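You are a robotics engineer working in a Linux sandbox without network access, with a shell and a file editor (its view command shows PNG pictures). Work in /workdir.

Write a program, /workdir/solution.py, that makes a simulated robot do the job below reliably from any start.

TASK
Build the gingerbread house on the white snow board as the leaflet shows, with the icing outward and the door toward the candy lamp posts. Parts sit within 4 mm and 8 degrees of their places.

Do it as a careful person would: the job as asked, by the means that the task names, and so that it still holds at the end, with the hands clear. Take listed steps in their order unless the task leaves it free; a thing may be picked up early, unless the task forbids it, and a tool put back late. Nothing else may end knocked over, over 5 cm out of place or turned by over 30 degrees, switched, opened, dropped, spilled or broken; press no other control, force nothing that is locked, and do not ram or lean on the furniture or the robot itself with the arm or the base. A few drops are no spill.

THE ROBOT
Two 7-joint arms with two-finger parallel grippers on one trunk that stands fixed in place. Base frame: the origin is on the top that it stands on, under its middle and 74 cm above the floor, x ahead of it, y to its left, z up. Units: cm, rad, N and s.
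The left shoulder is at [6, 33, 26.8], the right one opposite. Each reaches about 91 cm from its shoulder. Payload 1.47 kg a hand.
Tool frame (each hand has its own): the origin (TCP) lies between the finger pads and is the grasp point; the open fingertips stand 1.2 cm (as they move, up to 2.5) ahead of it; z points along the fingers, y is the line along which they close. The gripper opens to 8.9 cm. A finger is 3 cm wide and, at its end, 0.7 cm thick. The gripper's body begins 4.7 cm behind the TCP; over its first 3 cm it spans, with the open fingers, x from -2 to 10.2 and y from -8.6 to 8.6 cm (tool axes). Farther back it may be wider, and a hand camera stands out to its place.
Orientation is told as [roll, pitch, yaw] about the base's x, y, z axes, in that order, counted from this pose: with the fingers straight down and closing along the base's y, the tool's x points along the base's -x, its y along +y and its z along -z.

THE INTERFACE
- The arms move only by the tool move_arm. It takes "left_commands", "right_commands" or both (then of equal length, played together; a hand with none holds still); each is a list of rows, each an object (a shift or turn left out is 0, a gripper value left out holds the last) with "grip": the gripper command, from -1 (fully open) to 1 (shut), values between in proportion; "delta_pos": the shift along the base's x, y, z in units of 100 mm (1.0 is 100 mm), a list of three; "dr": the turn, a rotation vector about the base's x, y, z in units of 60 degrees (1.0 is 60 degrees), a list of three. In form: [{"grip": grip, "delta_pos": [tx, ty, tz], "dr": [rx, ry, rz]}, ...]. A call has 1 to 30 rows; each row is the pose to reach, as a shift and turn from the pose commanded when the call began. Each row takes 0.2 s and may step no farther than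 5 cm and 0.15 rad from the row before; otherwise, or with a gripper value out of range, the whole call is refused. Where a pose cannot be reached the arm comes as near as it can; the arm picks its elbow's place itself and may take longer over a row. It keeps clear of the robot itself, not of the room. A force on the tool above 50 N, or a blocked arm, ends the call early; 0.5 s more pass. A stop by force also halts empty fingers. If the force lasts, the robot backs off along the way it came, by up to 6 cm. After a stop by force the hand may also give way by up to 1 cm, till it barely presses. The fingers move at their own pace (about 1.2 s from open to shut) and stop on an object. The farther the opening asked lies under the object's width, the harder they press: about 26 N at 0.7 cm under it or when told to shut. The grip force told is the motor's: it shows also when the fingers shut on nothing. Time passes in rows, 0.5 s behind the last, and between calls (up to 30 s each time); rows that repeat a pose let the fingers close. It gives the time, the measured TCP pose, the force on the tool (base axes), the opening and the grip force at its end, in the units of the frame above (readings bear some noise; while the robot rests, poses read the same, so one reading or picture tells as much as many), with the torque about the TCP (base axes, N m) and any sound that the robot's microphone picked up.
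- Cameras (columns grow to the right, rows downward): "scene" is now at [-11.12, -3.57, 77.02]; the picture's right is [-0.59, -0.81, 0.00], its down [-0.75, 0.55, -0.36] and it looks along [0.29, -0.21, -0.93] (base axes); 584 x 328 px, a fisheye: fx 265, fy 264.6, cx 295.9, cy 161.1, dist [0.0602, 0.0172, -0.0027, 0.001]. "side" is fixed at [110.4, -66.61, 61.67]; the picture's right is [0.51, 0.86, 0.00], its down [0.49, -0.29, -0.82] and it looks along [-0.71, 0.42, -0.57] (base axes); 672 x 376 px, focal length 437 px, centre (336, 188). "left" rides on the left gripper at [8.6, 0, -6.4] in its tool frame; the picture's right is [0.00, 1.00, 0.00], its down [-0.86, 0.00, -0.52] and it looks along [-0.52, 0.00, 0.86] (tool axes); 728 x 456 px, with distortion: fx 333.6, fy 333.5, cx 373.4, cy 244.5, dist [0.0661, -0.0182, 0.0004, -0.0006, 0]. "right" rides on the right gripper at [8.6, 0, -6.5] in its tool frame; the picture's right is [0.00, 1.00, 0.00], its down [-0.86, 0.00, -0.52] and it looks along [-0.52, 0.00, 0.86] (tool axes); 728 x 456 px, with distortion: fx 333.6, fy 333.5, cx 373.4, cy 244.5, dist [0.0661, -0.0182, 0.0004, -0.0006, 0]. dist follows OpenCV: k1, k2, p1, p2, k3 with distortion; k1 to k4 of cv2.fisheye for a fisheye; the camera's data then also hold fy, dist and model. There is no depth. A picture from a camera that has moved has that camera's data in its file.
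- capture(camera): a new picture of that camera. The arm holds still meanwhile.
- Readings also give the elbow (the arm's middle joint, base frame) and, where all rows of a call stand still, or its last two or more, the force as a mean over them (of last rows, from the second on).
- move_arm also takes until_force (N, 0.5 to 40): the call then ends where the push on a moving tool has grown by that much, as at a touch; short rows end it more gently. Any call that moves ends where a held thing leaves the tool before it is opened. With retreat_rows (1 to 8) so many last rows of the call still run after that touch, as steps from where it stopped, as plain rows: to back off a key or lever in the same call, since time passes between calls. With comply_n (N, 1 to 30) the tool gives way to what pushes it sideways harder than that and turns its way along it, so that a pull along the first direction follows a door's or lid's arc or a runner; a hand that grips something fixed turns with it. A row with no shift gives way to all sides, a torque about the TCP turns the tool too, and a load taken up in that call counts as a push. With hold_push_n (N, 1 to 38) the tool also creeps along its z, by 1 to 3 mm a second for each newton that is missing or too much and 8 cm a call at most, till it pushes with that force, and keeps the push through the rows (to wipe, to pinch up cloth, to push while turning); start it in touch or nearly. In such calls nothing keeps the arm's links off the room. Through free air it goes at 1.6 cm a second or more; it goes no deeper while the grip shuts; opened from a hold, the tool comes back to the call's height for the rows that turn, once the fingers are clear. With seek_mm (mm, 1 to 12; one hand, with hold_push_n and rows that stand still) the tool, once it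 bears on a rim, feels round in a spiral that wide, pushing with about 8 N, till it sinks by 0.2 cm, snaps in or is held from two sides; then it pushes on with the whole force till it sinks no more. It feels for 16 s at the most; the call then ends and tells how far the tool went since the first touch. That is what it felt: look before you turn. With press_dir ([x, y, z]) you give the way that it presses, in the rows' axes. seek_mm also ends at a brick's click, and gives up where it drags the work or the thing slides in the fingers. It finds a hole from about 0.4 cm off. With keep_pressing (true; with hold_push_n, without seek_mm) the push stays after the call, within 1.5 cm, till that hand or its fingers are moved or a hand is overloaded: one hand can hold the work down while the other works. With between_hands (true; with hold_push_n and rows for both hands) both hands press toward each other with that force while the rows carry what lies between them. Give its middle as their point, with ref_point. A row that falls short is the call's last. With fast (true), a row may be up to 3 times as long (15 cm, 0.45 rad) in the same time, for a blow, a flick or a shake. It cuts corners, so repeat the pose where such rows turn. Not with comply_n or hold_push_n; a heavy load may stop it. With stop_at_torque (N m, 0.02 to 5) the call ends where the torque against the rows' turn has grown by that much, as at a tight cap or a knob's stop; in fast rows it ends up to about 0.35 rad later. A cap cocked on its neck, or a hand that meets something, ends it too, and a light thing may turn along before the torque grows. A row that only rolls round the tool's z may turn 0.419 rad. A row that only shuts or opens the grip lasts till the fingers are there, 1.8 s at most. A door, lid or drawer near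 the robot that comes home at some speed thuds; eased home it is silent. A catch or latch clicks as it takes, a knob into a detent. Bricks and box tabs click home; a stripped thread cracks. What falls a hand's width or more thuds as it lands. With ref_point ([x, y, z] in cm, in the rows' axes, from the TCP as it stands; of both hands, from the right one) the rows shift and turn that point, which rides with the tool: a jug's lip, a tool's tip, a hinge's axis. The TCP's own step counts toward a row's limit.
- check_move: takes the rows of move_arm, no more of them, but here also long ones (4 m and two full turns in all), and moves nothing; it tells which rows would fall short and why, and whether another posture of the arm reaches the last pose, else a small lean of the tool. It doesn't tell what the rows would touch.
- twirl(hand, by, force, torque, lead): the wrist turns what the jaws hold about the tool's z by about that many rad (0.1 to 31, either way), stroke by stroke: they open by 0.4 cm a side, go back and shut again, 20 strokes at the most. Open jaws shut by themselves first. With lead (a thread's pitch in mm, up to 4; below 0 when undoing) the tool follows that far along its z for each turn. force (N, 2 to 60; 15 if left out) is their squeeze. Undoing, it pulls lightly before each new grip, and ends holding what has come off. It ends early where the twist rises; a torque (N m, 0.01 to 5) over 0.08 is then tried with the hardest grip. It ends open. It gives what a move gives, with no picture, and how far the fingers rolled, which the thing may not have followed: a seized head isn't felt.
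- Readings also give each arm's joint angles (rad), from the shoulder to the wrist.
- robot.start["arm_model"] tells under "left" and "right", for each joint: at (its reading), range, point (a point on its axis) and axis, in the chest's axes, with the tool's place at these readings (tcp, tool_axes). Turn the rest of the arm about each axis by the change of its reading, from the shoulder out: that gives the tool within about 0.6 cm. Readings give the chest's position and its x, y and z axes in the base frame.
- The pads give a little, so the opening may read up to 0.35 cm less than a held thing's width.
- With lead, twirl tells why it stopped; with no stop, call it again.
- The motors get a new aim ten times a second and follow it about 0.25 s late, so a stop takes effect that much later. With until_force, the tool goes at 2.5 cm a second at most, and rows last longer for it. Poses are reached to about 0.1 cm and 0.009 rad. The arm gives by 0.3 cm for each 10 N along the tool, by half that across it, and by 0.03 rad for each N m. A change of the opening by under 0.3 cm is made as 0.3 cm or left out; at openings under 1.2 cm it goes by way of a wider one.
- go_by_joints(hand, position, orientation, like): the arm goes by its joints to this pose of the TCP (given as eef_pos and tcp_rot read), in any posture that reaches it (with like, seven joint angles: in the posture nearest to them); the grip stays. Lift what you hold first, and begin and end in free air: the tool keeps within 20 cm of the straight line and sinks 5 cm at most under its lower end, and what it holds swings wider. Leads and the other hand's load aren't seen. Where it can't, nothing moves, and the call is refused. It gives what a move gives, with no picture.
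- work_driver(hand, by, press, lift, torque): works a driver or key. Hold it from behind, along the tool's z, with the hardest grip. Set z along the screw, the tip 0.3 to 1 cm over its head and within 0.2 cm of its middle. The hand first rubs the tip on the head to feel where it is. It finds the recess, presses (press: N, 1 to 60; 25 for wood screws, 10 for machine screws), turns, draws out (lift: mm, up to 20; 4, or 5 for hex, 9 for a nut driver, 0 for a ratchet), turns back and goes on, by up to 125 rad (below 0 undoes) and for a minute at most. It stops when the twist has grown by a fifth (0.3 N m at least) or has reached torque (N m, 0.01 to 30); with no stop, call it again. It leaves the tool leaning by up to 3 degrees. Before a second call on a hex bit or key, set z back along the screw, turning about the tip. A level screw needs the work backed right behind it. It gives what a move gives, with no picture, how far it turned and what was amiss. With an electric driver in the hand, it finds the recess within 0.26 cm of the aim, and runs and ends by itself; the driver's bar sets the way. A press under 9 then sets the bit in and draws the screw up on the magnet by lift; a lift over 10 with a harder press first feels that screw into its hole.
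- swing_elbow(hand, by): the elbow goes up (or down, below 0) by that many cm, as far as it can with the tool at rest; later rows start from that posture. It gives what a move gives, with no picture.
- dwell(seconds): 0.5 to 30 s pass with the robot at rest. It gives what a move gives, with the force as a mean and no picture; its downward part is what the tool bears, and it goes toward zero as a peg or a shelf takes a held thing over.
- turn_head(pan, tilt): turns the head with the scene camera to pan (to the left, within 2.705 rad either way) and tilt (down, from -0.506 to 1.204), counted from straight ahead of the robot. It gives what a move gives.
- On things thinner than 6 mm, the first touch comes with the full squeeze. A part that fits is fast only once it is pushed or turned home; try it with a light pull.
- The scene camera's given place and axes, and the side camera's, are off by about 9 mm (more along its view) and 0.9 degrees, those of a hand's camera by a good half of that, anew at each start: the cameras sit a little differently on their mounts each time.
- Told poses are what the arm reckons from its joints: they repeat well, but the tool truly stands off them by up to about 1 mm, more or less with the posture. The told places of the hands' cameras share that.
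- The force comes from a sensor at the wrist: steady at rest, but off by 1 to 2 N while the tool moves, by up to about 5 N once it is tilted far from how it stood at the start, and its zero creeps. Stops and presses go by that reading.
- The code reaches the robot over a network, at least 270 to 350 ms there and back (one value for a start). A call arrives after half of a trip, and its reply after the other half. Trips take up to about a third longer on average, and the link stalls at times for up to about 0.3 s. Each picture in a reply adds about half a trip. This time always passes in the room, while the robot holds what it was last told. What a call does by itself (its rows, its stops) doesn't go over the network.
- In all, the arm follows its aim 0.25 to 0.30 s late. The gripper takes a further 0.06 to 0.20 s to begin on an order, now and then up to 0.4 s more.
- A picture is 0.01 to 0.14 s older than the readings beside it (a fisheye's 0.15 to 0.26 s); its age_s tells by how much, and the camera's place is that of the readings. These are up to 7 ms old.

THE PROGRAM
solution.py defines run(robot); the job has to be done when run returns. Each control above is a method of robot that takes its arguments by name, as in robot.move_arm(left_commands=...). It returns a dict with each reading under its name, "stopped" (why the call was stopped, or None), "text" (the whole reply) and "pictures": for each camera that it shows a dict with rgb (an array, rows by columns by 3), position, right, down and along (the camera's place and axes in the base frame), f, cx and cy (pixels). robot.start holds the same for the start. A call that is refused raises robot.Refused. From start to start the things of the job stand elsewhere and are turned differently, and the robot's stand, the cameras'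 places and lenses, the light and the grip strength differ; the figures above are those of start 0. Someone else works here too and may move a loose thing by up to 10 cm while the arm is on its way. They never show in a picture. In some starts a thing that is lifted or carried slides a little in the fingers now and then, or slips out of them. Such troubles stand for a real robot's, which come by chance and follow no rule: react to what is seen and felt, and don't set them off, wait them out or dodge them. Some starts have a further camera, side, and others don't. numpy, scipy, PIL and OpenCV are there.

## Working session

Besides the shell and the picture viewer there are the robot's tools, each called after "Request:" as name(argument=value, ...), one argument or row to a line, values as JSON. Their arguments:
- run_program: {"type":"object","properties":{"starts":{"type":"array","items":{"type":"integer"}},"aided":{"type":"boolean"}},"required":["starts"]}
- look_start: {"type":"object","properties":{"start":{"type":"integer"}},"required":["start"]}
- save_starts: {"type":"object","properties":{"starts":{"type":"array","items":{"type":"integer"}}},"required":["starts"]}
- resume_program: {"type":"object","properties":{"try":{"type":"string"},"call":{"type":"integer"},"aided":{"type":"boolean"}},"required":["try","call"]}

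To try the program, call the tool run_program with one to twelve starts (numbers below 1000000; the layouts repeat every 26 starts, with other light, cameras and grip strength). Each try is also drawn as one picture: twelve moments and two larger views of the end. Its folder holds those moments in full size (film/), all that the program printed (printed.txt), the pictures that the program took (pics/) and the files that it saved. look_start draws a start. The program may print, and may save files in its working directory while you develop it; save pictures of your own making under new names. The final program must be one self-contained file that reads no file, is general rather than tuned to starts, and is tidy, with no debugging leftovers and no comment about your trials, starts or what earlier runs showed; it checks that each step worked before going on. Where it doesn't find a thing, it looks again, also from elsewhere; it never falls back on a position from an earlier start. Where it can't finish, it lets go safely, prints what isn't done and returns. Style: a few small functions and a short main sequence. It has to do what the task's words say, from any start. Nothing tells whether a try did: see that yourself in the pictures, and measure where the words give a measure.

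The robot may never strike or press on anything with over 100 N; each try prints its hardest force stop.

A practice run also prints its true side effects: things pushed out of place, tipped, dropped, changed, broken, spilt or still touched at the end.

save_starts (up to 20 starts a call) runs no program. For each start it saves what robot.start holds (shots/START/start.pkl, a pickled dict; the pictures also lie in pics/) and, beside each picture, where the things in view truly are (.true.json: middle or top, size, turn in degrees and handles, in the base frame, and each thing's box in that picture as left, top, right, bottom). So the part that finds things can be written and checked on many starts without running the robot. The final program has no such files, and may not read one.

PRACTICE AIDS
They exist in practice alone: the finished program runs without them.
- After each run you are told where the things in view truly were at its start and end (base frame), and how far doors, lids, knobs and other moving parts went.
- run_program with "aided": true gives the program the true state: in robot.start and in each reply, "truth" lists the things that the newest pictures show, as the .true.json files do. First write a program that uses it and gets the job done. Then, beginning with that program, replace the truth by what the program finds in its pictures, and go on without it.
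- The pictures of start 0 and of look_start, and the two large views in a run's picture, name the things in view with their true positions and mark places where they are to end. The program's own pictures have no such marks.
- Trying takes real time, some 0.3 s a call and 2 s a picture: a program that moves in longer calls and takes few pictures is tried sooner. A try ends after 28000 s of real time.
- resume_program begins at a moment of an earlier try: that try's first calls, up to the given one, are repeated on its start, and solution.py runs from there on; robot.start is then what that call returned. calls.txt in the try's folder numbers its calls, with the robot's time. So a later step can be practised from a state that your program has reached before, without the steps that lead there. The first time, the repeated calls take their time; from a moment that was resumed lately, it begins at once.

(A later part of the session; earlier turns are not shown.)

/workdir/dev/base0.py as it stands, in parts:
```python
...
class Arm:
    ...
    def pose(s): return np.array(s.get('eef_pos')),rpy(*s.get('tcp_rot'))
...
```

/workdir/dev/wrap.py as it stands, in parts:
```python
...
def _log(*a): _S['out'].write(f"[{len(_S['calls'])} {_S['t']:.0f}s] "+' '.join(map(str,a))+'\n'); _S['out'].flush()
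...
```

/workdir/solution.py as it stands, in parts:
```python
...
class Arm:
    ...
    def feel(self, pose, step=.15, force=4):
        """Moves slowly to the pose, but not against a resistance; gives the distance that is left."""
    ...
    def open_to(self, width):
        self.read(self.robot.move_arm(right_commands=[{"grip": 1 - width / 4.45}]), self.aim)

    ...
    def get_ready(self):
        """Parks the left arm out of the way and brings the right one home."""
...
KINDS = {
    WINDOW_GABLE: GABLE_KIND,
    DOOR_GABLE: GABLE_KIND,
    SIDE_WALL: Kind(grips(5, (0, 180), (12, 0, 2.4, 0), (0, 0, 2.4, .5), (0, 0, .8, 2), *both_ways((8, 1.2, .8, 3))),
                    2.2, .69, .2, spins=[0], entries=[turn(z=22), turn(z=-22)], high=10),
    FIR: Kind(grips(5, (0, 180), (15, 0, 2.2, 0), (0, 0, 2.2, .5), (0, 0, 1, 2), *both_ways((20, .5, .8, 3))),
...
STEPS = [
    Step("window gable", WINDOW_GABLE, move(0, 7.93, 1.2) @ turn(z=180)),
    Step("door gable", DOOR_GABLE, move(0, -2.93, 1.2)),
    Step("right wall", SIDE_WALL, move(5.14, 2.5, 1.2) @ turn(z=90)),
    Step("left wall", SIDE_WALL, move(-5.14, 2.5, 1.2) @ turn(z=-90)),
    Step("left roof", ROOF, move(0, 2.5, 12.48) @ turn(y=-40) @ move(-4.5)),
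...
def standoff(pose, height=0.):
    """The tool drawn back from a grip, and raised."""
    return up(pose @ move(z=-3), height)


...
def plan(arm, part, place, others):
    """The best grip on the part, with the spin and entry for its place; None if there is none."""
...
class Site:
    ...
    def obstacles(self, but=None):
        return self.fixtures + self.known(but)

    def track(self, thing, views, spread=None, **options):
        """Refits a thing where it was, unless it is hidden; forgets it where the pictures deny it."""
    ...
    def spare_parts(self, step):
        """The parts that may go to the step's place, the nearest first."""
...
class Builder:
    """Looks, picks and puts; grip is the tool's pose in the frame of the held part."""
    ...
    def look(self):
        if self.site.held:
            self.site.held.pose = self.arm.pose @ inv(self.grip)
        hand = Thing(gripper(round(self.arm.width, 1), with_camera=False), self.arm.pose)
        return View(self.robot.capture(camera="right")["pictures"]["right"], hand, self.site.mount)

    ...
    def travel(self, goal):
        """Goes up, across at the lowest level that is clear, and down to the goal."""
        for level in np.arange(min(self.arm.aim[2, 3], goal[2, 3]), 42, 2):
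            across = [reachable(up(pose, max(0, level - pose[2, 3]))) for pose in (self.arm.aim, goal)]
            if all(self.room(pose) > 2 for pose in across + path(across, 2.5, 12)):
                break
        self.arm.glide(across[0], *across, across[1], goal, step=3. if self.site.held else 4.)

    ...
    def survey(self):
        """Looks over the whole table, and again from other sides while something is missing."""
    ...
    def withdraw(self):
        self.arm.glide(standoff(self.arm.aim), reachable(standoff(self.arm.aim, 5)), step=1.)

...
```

```bash
cd /workdir; grep TRIAL runs/016_start0/out.txt runs/016_start4/out.txt runs/015_start1/out.txt runs/014_start1/out.txt | cut -c1-200; tail -60 runs/011_start1/out.txt | cut -c1-220
```

```text
runs/016_start0/out.txt:[80 144s] TRIAL 1.2 0.4 : 22 5 5 5 5 5 6 5 5 5 5 5 5 6 5 6 5 5 6 5 6 5 5 4 5
runs/016_start0/out.txt:[130 217s] TRIAL 1.0 0.4 : 5 5 5 5 5 5 5 5 5 5 6 5 5 5 5 4 6 5 5 5 5 6 5 5 5
runs/016_start0/out.txt:[180 289s] TRIAL 1.5 0.4 : 6 5 5 5 5 6 5 5 5 5 6 5 5 5 5 5 5 5 5 4 5 5 6 5 5
runs/016_start0/out.txt:[230 355s] TRIAL 1.2 0.55 : 1 3 1 3 0 2 0 3 0 3 0 3 1 3 1 3 0 3 0 3 0 3 1 2 0
runs/016_start0/out.txt:[280 436s] TRIAL 0.95 0.62 : 2 1 2 0 0 1 2 2 1 1 2 0 1 1 3 0 1 1 2 2 1 1 2 2 0
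runs/016_start0/out.txt:[330 517s] TRIAL 3 0.4 : 25 5 5 5 4 5 5 5 5 6 5 5 4 5 5 5 5 5 5 5 5 5 5 5 5
runs/016_start4/out.txt:[80 149s] TRIAL 1.2 0.4 : 23 21 19 26 27 27 27 18 17 18 27 26 27 20 19 27 17 27 27 26 26 27 27 27 27
runs/016_start4/out.txt:[130 222s] TRIAL 1.0 0.4 : 18 20 16 19 25 27 20 27 27 21 19 20 27 25 22 19 27 19 27 24 25 27 25 27 26
runs/016_start4/out.txt:[180 301s] TRIAL 1.5 0.4 : 27 27 27 27 27 27 27 27 26 27 28 27 27 27 27 27 20 21 27 27 27 19 27 27 27
runs/016_start4/out.txt:[230 368s] TRIAL 1.2 0.55 : 0 0 0 3 0 0 0 3 0 0 0 3 0 0 0 3 0 0 0 3 0 0 3 0 0
runs/016_start4/out.txt:[280 447s] TRIAL 0.95 0.62 : 0 0 1 0 0 0 1 0 0 0 1 0 1 0 0 1 0 0 1 0 1 0 0 0 0
runs/016_start4/out.txt:[330 540s] TRIAL 3 0.4 : 27 27 27 27 27 27 27 27 27 27 26 27 27 28 27 27 27 27 26 27 27 26 27 27 27
runs/015_start1/out.txt:[70 134s] TRIAL [[0.6], [0.29]] 22/22/23 1/24/24 2/24/25 1/24/25 1/25/25 1/25/24 1/25/25 1/25/25 1/25/24 1/25/25
runs/015_start1/out.txt:[110 189s] TRIAL [[0.66], [0.35]] 1/25/24 1/24/25 1/25/25 1/24/25 1/25/24 1/25/25 1/24/24 1/25/25 1/24/24 1/25/24
runs/015_start1/out.txt:[150 248s] TRIAL [[0.75], [0.4]] 0/6/7 0/5/5 0/5/4 0/25/26 0/7/7 0/8/8 0/5/6 0/5/5 0/5/5 0/6/6
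runs/015_start1/out.txt:[190 302s] TRIAL [[1.2], [0.4]] 0/6/5 0/5/5 0/5/5 0/5/6 0/6/5 0/5/6 0/5/6 0/6/6 0/5/5 0/6/6
runs/015_start1/out.txt:[220 365s] TRIAL [[1.5, 1.2, 0.9, 0.6, 0.6, 0.6, 0.6, 0.3, 0.3, 0.3, 0.3]] 27/27 28/27 26/26 9/10 27/27 9/9 26/27 9/9 27/27 27/26
runs/015_start1/out.txt:[260 420s] TRIAL [[0.6], [0.5]] 1/26/25 1/26/25 0/25/25 1/26/26 1/25/26 1/25/25 0/26/25 1/25/25 1/26/26 0/25/25
runs/015_start1/out.txt:[300 476s] TRIAL [[0.6], [0.15]] 1/27/27 1/27/27 1/27/27 1/27/27 1/26/27 1/27/28 0/27/27 1/27/27 0/27/27 1/27/27
runs/014_start1/out.txt:[32 82s] TRIAL window 0.7 0.67 1.7 0.67 0.9 False
runs/014_start1/out.txt:[35 87s] TRIAL window 0.6 0.67 2.3 0.67 2.7 False
runs/014_start1/out.txt:[38 92s] TRIAL window 0.55 0.67 3.2 0.67 2.6 False
runs/014_start1/out.txt:[41 96s] TRIAL window 0.5 0.64 23.2 0.64 23.4 False
runs/014_start1/out.txt:[44 101s] TRIAL window 0.45 0.64 5.9 0.64 6.5 False
runs/014_start1/out.txt:[47 105s] TRIAL window 0.4 0.64 5.0 0.64 4.9 False
runs/014_start1/out.txt:[50 110s] TRIAL window 0.35 0.61 25.2 0.61 24.8 False
runs/014_start1/out.txt:[53 115s] TRIAL window 0.3 0.61 26.6 0.61 25.6 False
runs/014_start1/out.txt:[56 120s] TRIAL window 0.25 0.61 10.5 0.61 11.2 False
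runs/014_start1/out.txt:[59 125s] TRIAL window 0.2 0.61 27.2 0.61 27.4 False
runs/014_start1/out.txt:[72 151s] TRIAL fir 0.7 0.8 0.0 0.8 0.1 False
runs/014_start1/out.txt:[75 156s] TRIAL fir 0.6 0.72 2.8 0.67 2.3 False
runs/014_start1/out.txt:[78 160s] TRIAL fir 0.55 0.72 24.3 0.88 17.2 True
[364 721s]   track board (47, 65) at(50.2 -21.2 1.2) tilt 0 ERR(0.0 0.0 0.1) ttilt 0
[364 721s]   load grip (-0.59 -0.00 3.83) (0.431 -0.005 -0.902) w 1.92
[373 741s]   track board (623, 727) at(50.2 -21.2 1.2) tilt 0 ERR(0.0 0.0 0.1) ttilt 0
[373 741s]   track side (102, 174) at(55.6 -18.8 4.4) tilt 1 ERR(0.1 0.0 -0.0) ttilt 0
[373 741s]   track side (9, 10) at(45.1 -18.5 4.4) tilt 1 ERR(-0.1 -0.0 -0.0) ttilt 0
[373 741s]   track door (201, 303) at(50.2 -24.0 6.8) tilt 0 ERR(0.1 0.1 0.1) ttilt 0
[373 741s]   track window (58, 238) at(51.0 -13.3 6.8) tilt 3 ERR(0.5 -0.1 -0.5) ttilt 7
[373 741s]   track roof (248, 421) at(45.9 -18.4 10.9) tilt 44 ERR(0.1 -0.0 -0.0) ttilt 44
[374 744s] INSPECT [1.33, 0.34, 0.33, 0.09, 1.06]
[374 744s] PLAN none window at(51.0 -13.3 6.8) tilt 3 ERR(0.5 -0.1 -0.5) ttilt 7
[374 744s] PRINT window gable: no part for it is within reach
[389 770s]   best board [(1019, 1205), (1009, 1197), (581, 1209)] at(50.2 -21.2 1.2) tilt 0 ERR(0.0 0.0 0.1) ttilt 0
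[389 770s]   track board (1027, 1203) at(50.2 -21.2 1.2) tilt 0 ERR(0.0 0.0 0.1) ttilt 0
[389 770s]   track rack (745, 1226) at(23.5 -18.0 1.2) tilt 0
[389 770s]   track tray (218, 316) at(72.5 -18.0 1.0) tilt 0 ERR(0.0 0.0 -0.1) ttilt 0
[389 770s]   track side (144, 313) at(55.6 -18.8 4.4) tilt 1 ERR(0.1 0.0 -0.0) ttilt 0
[389 770s]   track side (26, 50) at(45.2 -18.5 4.4) tilt 0 ERR(-0.0 -0.0 -0.0) ttilt 0
[389 770s]   track door (309, 477) at(50.2 -24.1 6.8) tilt 0 ERR(0.1 0.0 0.1) ttilt 0
[389 770s]   track window (173, 446) at(50.9 -13.1 6.9) tilt 3 ERR(0.4 0.1 -0.4) ttilt 7
[389 770s]   track fir (226, 451) at(23.5 -29.3 4.4) tilt 1 ERR(0.0 -0.1 -0.0) ttilt 0
[389 770s]   track roof (273, 400) at(72.5 -8.5 2.2) tilt 1 ERR(0.0 0.1 -0.1) ttilt 0
[389 770s]   track roof (436, 759) at(45.9 -18.4 10.9) tilt 44 ERR(0.1 -0.0 -0.0) ttilt 44
[389 770s]   track stick (88, 175) at(72.5 -29.2 2.3) tilt 52 ERR(0.0 0.0 0.0) ttilt 90
[389 770s]   track lamp (162, 237) at(29.6 -26.6 3.8) tilt 0 ERR(0.0 -0.0 -0.0) ttilt 0
[389 770s]   track lamp (101, 145) at(11.4 -24.1 2.8) tilt 1 ERR(-0.0 -0.0 0.0) ttilt 0
[392 785s] PLAN none window at(50.9 -13.1 6.9) tilt 3 ERR(0.4 0.1 -0.4) ttilt 7
[392 785s] PRINT window gable: no part for it is within reach
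[407 811s]   best board [(1008, 1190), (1008, 1194), (588, 1202)] at(50.2 -21.2 1.2) tilt 0 ERR(-0.0 -0.0 0.1) ttilt 0
[407 811s]   track board (1008, 1210) at(50.2 -21.2 1.2) tilt 0 ERR(0.0 0.0 0.1) ttilt 0
[407 811s]   track rack (717, 1189) at(23.5 -18.0 1.2) tilt 0
[407 811s]   track tray (268, 383) at(72.5 -17.9 1.0) tilt 0 ERR(0.0 0.1 -0.1) ttilt 0
[407 811s]   track side (146, 312) at(55.5 -18.8 4.4) tilt 1 ERR(0.0 0.0 -0.0) ttilt 0
[407 811s]   track side (15, 23) at(45.2 -18.5 4.4) tilt 0 ERR(-0.0 -0.0 -0.0) ttilt 0
[407 811s]   track door (352, 492) at(50.1 -24.1 6.7) tilt 0 ERR(0.0 0.0 0.0) ttilt 0
[407 811s]   track window (154, 414) at(50.8 -13.1 6.9) tilt 4 ERR(0.3 0.1 -0.4) ttilt 7
[407 811s]   track fir (94, 229) at(23.5 -29.2 4.3) tilt 0 ERR(0.0 -0.0 -0.1) ttilt 0
[407 811s]   track roof (272, 432) at(72.5 -8.5 2.2) tilt 1 ERR(-0.0 0.1 -0.1) ttilt 0
[407 811s]   track roof (460, 773) at(45.8 -18.4 10.8) tilt 44 ERR(0.0 -0.0 -0.1) ttilt 44
[407 811s]   track stick (123, 215) at(72.5 -29.1 2.4) tilt 52 ERR(-0.0 0.1 0.1) ttilt 90
[407 811s]   track lamp (145, 229) at(29.6 -26.6 3.8) tilt 0 ERR(0.0 0.0 -0.0) ttilt 0
[407 811s]   track lamp (116, 178) at(11.4 -24.1 2.7) tilt 1 ERR(-0.0 -0.0 -0.1) ttilt 0
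[410 823s] PLAN none window at(50.8 -13.1 6.9) tilt 4 ERR(0.3 0.1 -0.4) ttilt 7
[410 823s] PRINT window gable: no part for it is within reach
[425 850s]   best board [(1068, 1367), (1051, 1327), (513, 1137)] at(50.2 -21.2 1.2) tilt 0 ERR(0.0 0.0 0.1) ttilt 0
[425 850s]   track board (1081, 1368) at(50.2 -21.2 1.2) tilt 0 ERR(0.0 0.0 0.1) ttilt 0
[425 850s]   track rack (728, 1099) at(23.5 -18.0 1.2) tilt 0
[425 850s]   track tray (249, 365) at(72.5 -17.9 1.0) tilt 0 ERR(0.0 0.1 -0.1) ttilt 0
[425 850s]   track side (142, 307) at(55.5 -18.8 4.4) tilt 0 ERR(0.0 0.0 -0.0) ttilt 0
[425 850s]   track side (28, 57) at(45.2 -18.6 4.4) tilt 0 ERR(-0.0 -0.1 -0.0) ttilt 0
[425 850s]   track door (333, 495) at(50.2 -24.0 6.8) tilt 0 ERR(0.1 0.1 0.1) ttilt 0
[425 850s]   track window (169, 421) at(50.7 -13.2 7.0) tilt 4 ERR(0.2 0.0 -0.3) ttilt 7
[425 850s]   track fir (145, 299) at(23.5 -29.2 4.3) tilt 0 ERR(0.0 -0.0 -0.1) ttilt 0
[425 850s]   track roof (225, 388) at(72.5 -8.5 2.1) tilt 2 ERR(-0.0 0.1 -0.2) ttilt 0
[425 850s]   track roof (457, 674) at(45.8 -18.4 10.9) tilt 44 ERR(0.0 -0.0 -0.0) ttilt 44
[425 850s]   track stick (95, 181) at(72.5 -29.1 2.3) tilt 51 ERR(0.0 0.1 0.0) ttilt 90
[425 850s]   track lamp (167, 245) at(29.6 -26.6 3.8) tilt 0 ERR(0.0 -0.0 0.0) ttilt 0
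[425 850s]   track lamp (75, 109) at(11.4 -24.1 2.7) tilt 0 ERR(-0.0 -0.0 -0.1) ttilt 0
[428 862s] PLAN none window at(50.7 -13.2 7.0) tilt 4 ERR(0.2 0.0 -0.3) ttilt 7
[428 862s] PRINT window gable: no part for it is within reach
[429 864s] PRINT Not done: window gable, left roof, right roof, ridge stick, right lamp post, left lamp post, fir
```

```bash
cd /workdir/dev; grep -h TRIAL ../runs/012_start1/out.txt | cut -c1-170 | awk 'NR<=8 || (NR>=22 && NR<=30) || (NR>=45 && NR<=60)'
cat > x_fir.py <<'EOF'

def _run(robot):
    b=Builder(robot); b.arm.get_ready(); b.survey(); arm,site=b.arm,b.site
    step=STEPS[9]; part=site.spare_parts(step)[0]; kind=KINDS[part.shape]
    grip,spin,entry=plan(arm,part,site.board.pose@step.place,site.obstacles(part))
    arm.open_to(2.2); b.travel(standoff(part.pose@grip,5)); v=[b.look()]; site.track(part,v)
    arm.feel(standoff(part.pose@grip),.5); v.append(b.look()); site.track(part,v); arm.feel(part.pose@grip,.2)
    for a,w in ((2.2,.65),(2.2,.61),(1.2,.61),(.95,.61),(2.2,.57),(1.2,.55),(2.2,.52)):
        out=[]
        for rep in range(8):
            robot.move_arm(right_commands=[{'grip':1-a/4.45}])
            r=robot.move_arm(right_commands=[{'grip':1-w/4.45}]); out.append('%.1f/%.2f'%(r['right_finger_force'],r['right_grip_width']))
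            if r['right_finger_force']>17: _log('TRIAL',a,w,':',*out,'HARD'); arm.open_to(2.2); b.withdraw(); return
        if w==.61:
            f0=r['right_contact_force'][2]; fs=[]
            for dz in (-.03,-.03,.06):
                r=robot.move_arm(right_commands=[{'delta_pos':[0,0,dz/2]}]+[{'delta_pos':[0,0,dz]}]*3 if dz<0 else [{'delta_pos':[0,0,0]}]); fs.append('%.1f(%.1f)'%(r['right_contact_force'][2]-f0,r['right_finger_force']))
            robot.move_arm(right_commands=[{'grip':1-a/4.45}]); robot.move_arm(right_commands=[{'delta_pos':[0,0,.06]}]); out+=['push']+fs
        _log('TRIAL',a,w,':',*out)
    arm.open_to(2.2); b.withdraw()
EOF
cat src/*.py wrap.py x_fir.py > ../solution.py
```

```text
[35 87s] TRIAL fir press (0, 0) OK (-0.05 -0.01 -0.32) 3s | before inhand(1122.4 -338.6 -6080.1) tilt0 board[50.2, -21.2]-2.0 
[39 95s] TRIAL fir press (0.15, 0) OK (0.15 -0.00 -0.36) 3s | before inhand(1152.2 -357.6 -6073.4) tilt0 board[50.2, -21.2]-2.0 
[43 102s] TRIAL fir press (-0.15, 0) OK (-0.17 -0.01 -0.30) 3s | before inhand(1107.8 -374.5 -6080.6) tilt0 board[50.2, -21.2]-2.0 
[47 110s] TRIAL fir press (0, 0.15) OK (0.03 0.14 -0.30) 3s | before inhand(1108.1 -374.5 -6080.7) tilt0 board[50.2, -21.2]-2.0 
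[51 117s] TRIAL fir press (0, -0.15) OK (-0.01 -0.16 -0.30) 3s | before inhand(1119.6 -370.1 -6078.8) tilt0 board[50.2, -21.2]-2.0 
[55 124s] TRIAL fir press (0.25, 0.15) OK (0.24 0.16 -0.33) 3s | before inhand(1123.0 -359.7 -6078.7) tilt0 board[50.2, -21.2]-2.0 
[59 132s] TRIAL fir press (-0.25, -0.15) OK (-0.27 -0.15 -0.36) 3s | before inhand(1119.0 -371.3 -6078.8) tilt0 board[50.2, -21.2]-2.0 
[63 139s] TRIAL fir seek (0, 0) OK (-0.01 -0.03 -0.21) 3s | before inhand(1135.1 -366.4 -6076.2) tilt0 board[50.2, -21.2]-2.0 
[131 295s] TRIAL end inhand(1109.9 -357.5 -6081.3) tilt0 board[50.2, -21.2]-2.0
[151 343s] TRIAL lamp press (0, 0) OK (0.09 -0.10 0.10) 3s | before inhand(-0.1 0.1 -0.1) tilt1 board[50.2, -21.2]-2.0 
[155 350s] TRIAL lamp press (0.15, 0) OK (0.18 -0.10 0.07) 3s | before inhand(-0.2 0.1 -0.1) tilt1 board[50.2, -21.2]-2.0 
[160 360s] TRIAL lamp press (-0.15, 0) OK (-0.04 -0.02 0.08) 5s | before inhand(-0.2 0.0 -0.1) tilt1 board[50.2, -21.2]-2.0 
[164 367s] TRIAL lamp press (0, 0.15) OK (0.01 0.06 0.05) 3s | before inhand(-0.0 0.1 -0.1) tilt5 board[50.2, -21.2]-2.0 
[169 376s] TRIAL lamp press (0, -0.15) OK (0.06 -0.13 0.01) 5s | before inhand(-0.1 0.0 -0.1) tilt3 board[50.2, -21.2]-2.0 
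[174 384s] TRIAL lamp press (0.25, 0.15) FAIL (0.34 0.04 1.14) 5s | before inhand(-0.2 0.1 -0.0) tilt1 board[50.2, -21.2]-2.0 
[179 393s] TRIAL lamp press (-0.25, -0.15) FAIL (0.04 -0.40 1.03) 5s | before inhand(-0.3 0.3 0.1) tilt7 board[50.2, -21.2]-2.0 
[185 406s] TRIAL lamp seek (0, 0) OK (0.13 0.02 -0.71) 10s | before inhand(-0.5 0.4 0.2) tilt14 board[50.2, -21.2]-2.0 stopped in row 3 (right hand): it sank and bears ag
[280 626s] TRIAL window corner (0, 0) OK (0.10 -0.02 -0.03) 11s | before inhand(-0.0 0.1 0.1) tilt0 board[50.2, -21.2]-2.0 (0.03 0.27 0.10)
[288 639s] TRIAL window corner (0.15, 0) OK (0.05 -0.02 -0.05) 10s | before inhand(-0.1 0.0 0.1) tilt0 board[50.2, -21.2]-2.0 (0.02 0.13 0.04)
[297 654s] TRIAL window corner (-0.15, 0) OK (0.00 0.04 -0.02) 11s | before inhand(-0.0 0.1 0.0) tilt0 board[50.2, -21.2]-2.0 (0.06 0.39 0.06)
[306 669s] TRIAL window corner (0, 0.15) OK (0.04 0.11 -0.05) 11s | before inhand(-0.1 0.1 0.0) tilt0 board[50.3, -21.2]-2.0 (0.02 0.25 0.09)
[315 684s] TRIAL window corner (0, -0.15) OK (-0.05 -0.12 -0.01) 11s | before inhand(-0.0 0.1 0.1) tilt1 board[50.3, -21.3]-2.0 (0.06 0.22 0.06)
[323 698s] TRIAL window corner (0.25, 0.15) OK (0.07 0.07 -0.03) 10s | before inhand(-0.0 0.1 0.0) tilt0 board[50.4, -21.3]-3.0 (0.10 0.07 0.05)
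[331 711s] TRIAL window corner (-0.25, -0.15) OK (0.08 -0.12 0.02) 9s | before inhand(-0.1 0.1 0.1) tilt0 board[50.4, -21.3]-3.0 (0.06 0.50 0.07)
[336 719s] TRIAL window press (0, 0) FAIL (0.02 -0.03 0.88) 4s | before inhand(-0.1 0.0 0.1) tilt0 board[50.4, -21.3]-3.0 
[340 725s] TRIAL window press (0.15, 0) OK (0.09 -0.05 -0.03) 3s | before inhand(-0.0 0.1 0.0) tilt0 board[50.4, -21.3]-3.0 
[345 733s] TRIAL window press (-0.15, 0) FAIL (-0.09 0.03 1.06) 4s | before inhand(0.0 0.0 -0.0) tilt0 board[50.4, -21.3]-3.0 
[350 741s] TRIAL window press (0, 0.15) FAIL (-0.03 0.11 0.93) 4s | before inhand(-0.1 0.1 0.1) tilt0 board[50.4, -21.3]-3.0 
[355 748s] TRIAL window press (0, -0.15) FAIL (-0.02 -0.15 0.89) 4s | before inhand(-0.0 0.1 0.0) tilt0 board[50.4, -21.3]-3.0 
[359 755s] TRIAL window press (0.25, 0.15) OK (0.18 0.06 -0.02) 3s | before inhand(-0.0 0.1 0.0) tilt0 board[50.4, -21.3]-3.0 
[364 763s] TRIAL window press (-0.25, -0.15) FAIL (-0.31 -0.16 1.09) 4s | before inhand(-0.0 0.1 0.1) tilt0 board[50.3, -21.4]-2.0 
[370 773s] TRIAL window seek (0, 0) OK (0.22 0.02 -0.05) 7s | before inhand(-0.1 0.0 0.1) tilt1 board[50.3, -21.4]-2.0 stopped in row 3 (right hand): it sank and bears ag
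[375 781s] TRIAL window seek (0.15, 0) OK (0.16 -0.02 -0.06) 4s | before inhand(-0.0 0.0 0.1) tilt1 board[50.3, -21.4]-2.0 
```

Request:
run_program(
  starts=[1,4,5,6,7,9],
  aided=true,
)

```text
start 1: the program ran to its end; ended at 212 s after 127 calls; force stops 0; side effects: none; picture: runs/017_start1/film.png
truly, at the start (base frame, cm): white snow board middle [50.2, -21.2, 1.2], turned -2.0 degrees; gingerbread window gable middle [23.5, -6.8, 6.5], turned 0.0 degrees; gingerbread door gable middle [23.5, -12.4, 6.5], turned 0.0 degrees; gingerbread side wall middle [23.5, -18.0, 4.2], turned 0.0 degrees; gingerbread side wall middle [23.5, -23.6, 4.2], turned 0.0 degrees; gingerbread roof middle [72.5, -8.6, 2.3], turned 90.0 degrees; gingerbread roof middle [72.5, -20.2, 2.3], turned 90.0 degrees; peppermint ridge stick middle [72.5, -29.2, 2.3], turned 90.0 degrees; candy lamp post middle [11.4, -24.1, 2.8], turned 49.0 degrees; candy lamp post middle [29.6, -26.6, 3.8], turned 14.0 degrees; iced fir cookie middle [23.5, -29.2, 4.4], turned 0.0 degrees; gingerbread leaflet middle [42.4, 11.7, 13.3], turned 2.0 degrees; gingerbread rack middle [23.5, -18.0, 1.2], turned 0.0 degrees; roof board middle [72.5, -18.0, 1.1], turned 0.0 degrees
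truly, at the end (base frame, cm): white snow board middle [50.2, -21.2, 1.2], turned -2.0 degrees; gingerbread window gable middle [23.5, -6.8, 6.5], turned 0.0 degrees; gingerbread door gable middle [23.5, -12.4, 6.5], turned 0.0 degrees; gingerbread side wall middle [23.5, -18.0, 4.2], turned 0.0 degrees; gingerbread side wall middle [23.5, -23.6, 4.2], turned 0.0 degrees; gingerbread roof middle [72.5, -8.6, 2.3], turned 90.0 degrees; gingerbread roof middle [72.5, -20.2, 2.3], turned 90.0 degrees; peppermint ridge stick middle [72.5, -29.2, 2.3], turned 90.0 degrees; candy lamp post middle [11.4, -24.1, 2.8], turned 49.0 degrees; candy lamp post middle [29.6, -26.6, 3.8], turned 14.0 degrees; iced fir cookie middle [23.4, -29.2, 4.4], turned 0.0 degrees; gingerbread rack middle [23.5, -18.0, 1.2], turned 0.0 degrees; gingerbread leaflet middle [42.4, 11.7, 13.3], turned 2.0 degrees

start 4: the program ran to its end; ended at 197 s after 113 calls; force stops 0; side effects: gh fir broken; picture: runs/017_start4/film.png
truly, at the start (base frame, cm): white snow board middle [49.1, -23.0, 1.2], turned 3.0 degrees; gingerbread window gable middle [23.5, -6.8, 6.5], turned 0.0 degrees; gingerbread door gable middle [23.5, -12.4, 6.5], turned 0.0 degrees; gingerbread side wall middle [23.5, -18.0, 4.2], turned 0.0 degrees; gingerbread side wall middle [23.5, -23.6, 4.2], turned 0.0 degrees; gingerbread roof middle [72.5, -8.6, 2.3], turned 90.0 degrees; gingerbread roof middle [72.5, -20.2, 2.3], turned 90.0 degrees; peppermint ridge stick middle [72.5, -29.2, 2.3], turned 90.0 degrees; candy lamp post middle [12.7, -12.9, 2.8], turned 167.0 degrees; candy lamp post middle [34.0, -18.8, 2.8], turned -48.0 degrees; iced fir cookie middle [23.5, -29.2, 4.4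], turned 0.0 degrees; gingerbread leaflet middle [39.7, 10.0, 13.3], turned 0.0 degrees; gingerbread rack middle [23.5, -18.0, 1.2], turned 0.0 degrees
truly, at the end (base frame, cm): white snow board middle [49.1, -23.0, 1.2], turned 3.0 degrees; gingerbread window gable middle [23.5, -6.8, 6.5], turned 0.0 degrees; gingerbread door gable middle [23.5, -12.4, 6.5], turned 0.0 degrees; gingerbread side wall middle [23.5, -18.0, 4.2], turned 0.0 degrees; gingerbread side wall middle [23.5, -23.6, 4.2], turned 0.0 degrees; gingerbread roof middle [72.5, -8.6, 2.3], turned 90.0 degrees; gingerbread roof middle [72.5, -20.2, 2.3], turned 90.0 degrees; peppermint ridge stick middle [72.5, -29.2, 2.3], turned 90.0 degrees; candy lamp post middle [12.7, -12.9, 2.8], turned 167.0 degrees; candy lamp post middle [34.0, -18.8, 2.8], turned -48.0 degrees; iced fir cookie middle [1174.9, -435.3, -6070.6], turned 0.0 degrees; gingerbread rack middle [23.5, -18.0, 1.2], turned 0.0 degrees; gingerbread leaflet middle [39.7, 10.0, 13.3], turned 0.0 degrees

start 5: the program ran to its end; ended at 226 s after 135 calls; force stops 0; side effects: gh fir broken; picture: runs/017_start5/film.png
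truly, at the start (base frame, cm): white snow board middle [48.5, -18.0, 1.2], turned 9.0 degrees; gingerbread window gable middle [23.5, -6.8, 6.5], turned 0.0 degrees; gingerbread door gable middle [23.5, -12.4, 6.5], turned 0.0 degrees; gingerbread side wall middle [23.5, -18.0, 4.2], turned 0.0 degrees; gingerbread side wall middle [23.5, -23.6, 4.2], turned 0.0 degrees; gingerbread roof middle [72.5, -8.6, 2.3], turned 90.0 degrees; gingerbread roof middle [72.5, -20.2, 2.3], turned 90.0 degrees; peppermint ridge stick middle [72.5, -29.2, 2.3], turned 90.0 degrees; candy lamp post middle [10.4, -14.8, 2.8], turned 92.0 degrees; candy lamp post middle [34.8, -27.3, 0.7], turned 66.0 degrees; iced fir cookie middle [23.5, -29.2, 4.4], turned 0.0 degrees; gingerbread leaflet middle [48.9, 10.1, 13.3], turned -1.0 degrees; gingerbread rack middle [23.5, -18.0, 1.2], turned 0.0 degrees; roof board middle [72.5, -18.0, 1.1], turned 0.0 degrees
truly, at the end (base frame, cm): white snow board middle [48.5, -18.0, 1.2], turned 9.0 degrees; gingerbread window gable middle [23.5, -6.8, 6.5], turned 0.0 degrees; gingerbread door gable middle [23.5, -12.4, 6.5], turned 0.0 degrees; gingerbread side wall middle [23.5, -18.0, 4.2], turned 0.0 degrees; gingerbread side wall middle [23.5, -23.6, 4.2], turned 0.0 degrees; gingerbread roof middle [72.5, -8.6, 2.3], turned 90.0 degrees; gingerbread roof middle [72.5, -20.2, 2.3], turned 90.0 degrees; peppermint ridge stick middle [72.5, -29.2, 2.3], turned 90.0 degrees; candy lamp post middle [10.4, -14.8, 2.8], turned 92.0 degrees; candy lamp post middle [34.8, -27.3, 0.7], turned 66.0 degrees; iced fir cookie middle [1175.0, -435.0, -6070.6], turned -1.0 degrees; gingerbread rack middle [23.5, -18.0, 1.2], turned 0.0 degrees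; gingerbread leaflet middle [48.9, 10.1, 13.3], turned -1.0 degrees

start 6: the program ran to its end; ended at 204 s after 121 calls; force stops 0; side effects: none; picture: runs/017_start6/film.png
truly, at the start (base frame, cm): white snow board middle [48.9, -25.3, 1.2], turned -2.0 degrees; gingerbread window gable middle [23.5, -6.8, 6.5], turned 0.0 degrees; gingerbread door gable middle [23.5, -12.4, 6.5], turned 0.0 degrees; gingerbread side wall middle [23.5, -18.0, 4.2], turned 0.0 degrees; gingerbread side wall middle [23.5, -23.6, 4.2], turned 0.0 degrees; gingerbread roof middle [72.5, -8.6, 2.3], turned 90.0 degrees; gingerbread roof middle [72.5, -20.2, 2.3], turned 90.0 degrees; peppermint ridge stick middle [72.5, -29.2, 2.3], turned 90.0 degrees; candy lamp post middle [15.4, -17.1, 3.8], turned -86.0 degrees; candy lamp post middle [34.0, -24.0, 2.8], turned -142.0 degrees; iced fir cookie middle [23.5, -29.2, 4.4], turned 0.0 degrees; gingerbread leaflet middle [51.9, 11.0, 13.3], turned -2.0 degrees; gingerbread rack middle [23.5, -18.0, 1.2], turned 0.0 degrees; roof board middle [72.5, -18.0, 1.1], turned 0.0 degrees
truly, at the end (base frame, cm): white snow board middle [48.9, -25.3, 1.2], turned -2.0 degrees; gingerbread window gable middle [23.5, -6.8, 6.5], turned 0.0 degrees; gingerbread door gable middle [23.5, -12.4, 6.5], turned 0.0 degrees; gingerbread side wall middle [23.5, -18.0, 4.2], turned 0.0 degrees; gingerbread side wall middle [23.5, -23.6, 4.2], turned 0.0 degrees; gingerbread roof middle [72.5, -8.6, 2.3], turned 90.0 degrees; gingerbread roof middle [72.5, -20.2, 2.3], turned 90.0 degrees; peppermint ridge stick middle [72.5, -29.2, 2.3], turned 90.0 degrees; candy lamp post middle [15.4, -17.1, 3.8], turned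 -86.0 degrees; candy lamp post middle [34.0, -24.0, 2.8], turned -142.0 degrees; iced fir cookie middle [23.5, -29.3, 4.4], turned 1.0 degrees; gingerbread rack middle [23.5, -18.0, 1.2], turned 0.0 degrees; gingerbread leaflet middle [51.9, 11.0, 13.3], turned -2.0 degrees

start 7: the program ran to its end; ended at 197 s after 115 calls; force stops 0; side effects: gh fir broken; picture: runs/017_start7/film.png
truly, at the start (base frame, cm): white snow board middle [50.4, -18.7, 1.2], turned -3.0 degrees; gingerbread window gable middle [23.5, -6.8, 6.5], turned 0.0 degrees; gingerbread door gable middle [23.5, -12.4, 6.5], turned 0.0 degrees; gingerbread side wall middle [23.5, -18.0, 4.2], turned 0.0 degrees; gingerbread side wall middle [23.5, -23.6, 4.2], turned 0.0 degrees; gingerbread roof middle [72.5, -8.6, 2.3], turned 90.0 degrees; gingerbread roof middle [72.5, -20.2, 2.3], turned 90.0 degrees; peppermint ridge stick middle [72.5, -29.2, 2.3], turned 90.0 degrees; candy lamp post middle [20.5, -26.3, 3.8], turned -19.0 degrees; candy lamp post middle [32.7, -24.8, 2.8], turned -23.0 degrees; iced fir cookie middle [23.5, -29.2, 4.4], turned 0.0 degrees; gingerbread leaflet middle [38.7, 11.5, 13.3], turned 9.0 degrees; gingerbread rack middle [23.5, -18.0, 1.2], turned 0.0 degrees; roof board middle [72.5, -18.0, 1.1], turned 0.0 degrees
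truly, at the end (base frame, cm): white snow board middle [50.4, -18.7, 1.2], turned -3.0 degrees; gingerbread window gable middle [23.5, -6.8, 6.5], turned 0.0 degrees; gingerbread door gable middle [23.5, -12.4, 6.5], turned 0.0 degrees; gingerbread side wall middle [23.5, -18.0, 4.2], turned 0.0 degrees; gingerbread side wall middle [23.5, -23.6, 4.2], turned 0.0 degrees; gingerbread roof middle [72.5, -8.6, 2.3], turned 90.0 degrees; gingerbread roof middle [72.5, -20.2, 2.3], turned 90.0 degrees; peppermint ridge stick middle [72.5, -29.2, 2.3], turned 90.0 degrees; candy lamp post middle [20.5, -26.3, 3.8], turned -19.0 degrees; candy lamp post middle [32.7, -24.8, 2.8], turned -23.0 degrees; iced fir cookie middle [1174.9, -435.2, -6070.6], turned 0.0 degrees; gingerbread rack middle [23.5, -18.0, 1.2], turned 0.0 degrees; gingerbread leaflet middle [38.7, 11.5, 13.3], turned 9.0 degrees

start 9: the program ran to its end; ended at 213 s after 127 calls; force stops 0; side effects: none; picture: runs/017_start9/film.png
truly, at the start (base frame, cm): white snow board middle [48.3, -18.9, 1.2], turned 3.0 degrees; gingerbread window gable middle [23.5, -6.8, 6.5], turned 0.0 degrees; gingerbread door gable middle [23.5, -12.4, 6.5], turned 0.0 degrees; gingerbread side wall middle [23.5, -18.0, 4.2], turned 0.0 degrees; gingerbread side wall middle [23.5, -23.6, 4.2], turned 0.0 degrees; gingerbread roof middle [72.5, -8.6, 2.3], turned 90.0 degrees; gingerbread roof middle [72.5, -20.2, 2.3], turned 90.0 degrees; peppermint ridge stick middle [72.5, -29.2, 2.3], turned 90.0 degrees; candy lamp post middle [11.5, -21.8, 2.8], turned 123.0 degrees; candy lamp post middle [30.1, -29.8, 3.8], turned 0.0 degrees; iced fir cookie middle [23.5, -29.2, 4.4],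 turned 0.0 degrees; gingerbread leaflet middle [45.2, 11.2, 13.3], turned 8.0 degrees; roof board middle [72.5, -18.0, 1.1], turned 0.0 degrees; gingerbread rack middle [23.5, -18.0, 1.2], turned 0.0 degrees
truly, at the end (base frame, cm): white snow board middle [48.3, -18.9, 1.2], turned 3.0 degrees; gingerbread window gable middle [23.5, -6.8, 6.5], turned 0.0 degrees; gingerbread door gable middle [23.5, -12.4, 6.5], turned 0.0 degrees; gingerbread side wall middle [23.5, -18.0, 4.2], turned 0.0 degrees; gingerbread side wall middle [23.5, -23.6, 4.2], turned 0.0 degrees; gingerbread roof middle [72.5, -8.6, 2.3], turned 90.0 degrees; gingerbread roof middle [72.5, -20.2, 2.3], turned 90.0 degrees; peppermint ridge stick middle [72.5, -29.2, 2.3], turned 90.0 degrees; candy lamp post middle [11.5, -21.8, 2.8], turned 123.0 degrees; candy lamp post middle [30.1, -29.8, 3.8], turned 0.0 degrees; iced fir cookie middle [23.4, -29.2, 4.4], turned 0.0 degrees; gingerbread rack middle [23.5, -18.0, 1.2], turned 0.0 degrees; gingerbread leaflet middle [45.2, 11.2, 13.3], turned 8.0 degrees
```

```bash
cd /workdir; for d in runs/017_*; do echo $d; grep -h -A3 "TRIAL\|Traceback" $d/out.txt | grep -v "^--"| cut -c1-200 | sed 's/^\[[^]]*\] //'; done
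```

```text
runs/017_start1
TRIAL 2.2 0.65 : 1.6/0.72 2.0/0.72 3.3/0.72 2.4/0.72 2.9/0.72 2.9/0.72 2.9/0.72 3.0/0.72
TRIAL 2.2 0.61 : 2.9/0.72 3.4/0.72 2.7/0.72 1.9/0.72 2.5/0.72 2.4/0.72 3.1/0.72 2.9/0.72 push 2.3(2.5) 2.2(2.6) 2.1(2.5)
TRIAL 1.2 0.61 : 3.3/0.72 3.1/0.72 2.8/0.72 2.5/0.72 3.0/0.72 3.1/0.72 2.9/0.72 3.0/0.72 push 2.5(3.2) 3.1(2.6) 2.9(2.5)
TRIAL 0.95 0.61 : 0.1/0.72 3.3/0.72 4.3/0.67 4.5/0.72 4.8/0.72 3.6/0.72 2.1/0.72 2.4/0.72 push 1.8(2.4) 1.8(2.6) 1.9(2.4)
TRIAL 2.2 0.57 : 2.9/0.72 3.0/0.72 2.6/0.72 3.0/0.72 2.7/0.72 2.9/0.72 2.9/0.72 2.6/0.72
TRIAL 1.2 0.55 : 23.8/0.72 HARD
runs/017_start4
TRIAL 2.2 0.65 : 0.6/0.71 2.4/0.71 2.5/0.69 2.2/0.71 3.1/0.71 3.0/0.71 3.3/0.71 3.0/0.71
TRIAL 2.2 0.61 : 3.2/0.71 2.4/0.71 2.9/0.71 2.8/0.71 2.7/0.71 2.3/0.71 2.9/0.71 3.1/0.71 push 2.7(3.1) 2.7(2.3) 2.7(2.9)
TRIAL 1.2 0.61 : 3.3/0.71 2.9/0.71 3.0/0.71 2.9/0.71 2.6/0.71 2.8/0.71 2.9/0.71 2.6/0.69 push 2.5(2.9) 2.6(2.4) 2.4(2.0)
TRIAL 0.95 0.61 : 4.7/0.71 2.6/0.71 2.5/0.71 2.6/0.71 2.2/0.71 2.5/0.71 1.3/0.71 3.8/0.71 push 3.7(3.3) 3.4(3.5) 3.4(3.4)
TRIAL 2.2 0.57 : 4.7/0.71 17.1/1.03 HARD
runs/017_start5
TRIAL 2.2 0.65 : 0.6/0.71 2.2/0.71 3.0/0.68 3.3/0.71 3.1/0.71 2.1/0.71 2.4/0.71 3.1/0.71
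TRIAL 2.2 0.61 : 3.2/0.71 2.8/0.68 3.0/0.71 2.4/0.71 2.0/0.71 3.4/0.71 2.7/0.71 2.5/0.71 push 3.4(3.2) 3.4(2.8) 3.4(2.8)
TRIAL 1.2 0.61 : 3.5/0.71 2.2/0.71 3.0/0.68 3.1/0.68 2.9/0.68 2.0/0.71 3.1/0.71 2.3/0.68 push 3.2(2.4) 3.1(2.9) 2.9(2.6)
TRIAL 0.95 0.61 : 0.6/0.71 2.5/0.71 2.5/0.71 4.2/0.71 4.3/0.71 2.8/0.71 1.6/0.71 1.9/0.71 push 2.6(2.3) 2.2(2.4) 2.2(2.5)
TRIAL 2.2 0.57 : 3.8/0.71 3.1/0.71 2.5/0.71 3.2/0.71 2.6/0.71 3.1/0.71 3.1/0.71 3.3/0.71
TRIAL 1.2 0.55 : 2.8/0.71 2.9/0.71 2.0/0.71 3.2/0.71 27.3/0.93 HARD
runs/017_start6
TRIAL 2.2 0.65 : 2.5/0.72 2.7/0.72 2.0/0.72 2.6/0.72 1.8/0.72 2.5/0.72 2.2/0.72 2.5/0.72
TRIAL 2.2 0.61 : 1.6/0.72 2.6/0.72 2.1/0.72 2.2/0.72 2.6/0.72 2.1/0.72 2.1/0.72 2.2/0.67 push 2.6(1.6) 1.9(1.9) 2.0(1.7)
TRIAL 1.2 0.61 : 2.3/0.72 2.2/0.72 2.3/0.72 2.2/0.72 2.5/0.72 2.4/0.72 1.8/0.72 2.2/0.72 push 2.1(2.2) 2.4(2.0) 2.2(1.5)
TRIAL 0.95 0.61 : 4.1/0.72 3.0/0.72 2.1/0.72 2.2/0.72 2.1/0.72 3.4/0.72 2.8/0.72 3.4/0.72 push 3.1(2.8) 3.0(2.3) 3.0(3.0)
TRIAL 2.2 0.57 : 2.7/0.72 2.6/0.72 3.0/0.72 2.4/0.72 2.1/0.72 20.6/0.72 HARD
runs/017_start7
TRIAL 2.2 0.65 : 3.5/0.73 3.0/0.73 2.7/0.68 2.8/0.73 3.0/0.73 3.7/0.73 2.7/0.73 3.4/0.73
TRIAL 2.2 0.61 : 3.1/0.73 3.5/0.73 2.8/0.73 3.1/0.73 2.9/0.73 2.6/0.73 3.4/0.73 2.8/0.73 push 3.1(3.1) 3.1(3.1) 3.0(2.7)
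TRIAL 1.2 0.61 : 3.1/0.68 3.2/0.73 2.7/0.73 2.8/0.73 2.9/0.73 2.8/0.73 2.8/0.73 2.7/0.73 push 2.8(2.7) 3.0(3.0) 2.9(3.1)
TRIAL 0.95 0.61 : 2.0/0.73 3.8/0.73 4.8/0.73 3.5/0.73 2.7/0.73 2.7/0.73 3.1/0.73 4.5/0.68 push 4.6(4.1) 4.9(4.5) 4.8(4.8)
TRIAL 2.2 0.57 : 4.5/0.73 2.6/0.73 28.7/1.27 HARD
runs/017_start9
TRIAL 2.2 0.65 : 2.1/0.72 1.9/0.69 2.4/0.72 2.2/0.72 2.6/0.72 2.1/0.72 2.1/0.72 2.4/0.72
TRIAL 2.2 0.61 : 2.7/0.72 2.1/0.72 2.3/0.72 1.8/0.72 2.1/0.72 2.0/0.69 2.5/0.72 2.1/0.72 push 1.8(2.2) 1.5(2.0) 1.4(2.2)
TRIAL 1.2 0.61 : 3.0/0.72 2.8/0.72 2.1/0.72 2.8/0.72 2.8/0.72 2.8/0.72 2.3/0.72 2.0/0.72 push 1.4(2.2) 1.6(1.3) 1.5(2.1)
TRIAL 0.95 0.61 : 0.1/0.72 1.5/0.72 2.0/0.72 3.3/0.72 2.2/0.72 2.2/0.72 1.5/0.72 2.0/0.72 push 1.4(2.1) 1.5(2.0) 1.5(2.0)
TRIAL 2.2 0.57 : 3.5/0.72 2.7/0.72 2.1/0.72 2.6/0.72 2.0/0.72 2.1/0.72 2.2/0.72 1.7/0.72
TRIAL 1.2 0.55 : 20.6/0.69 HARD
```

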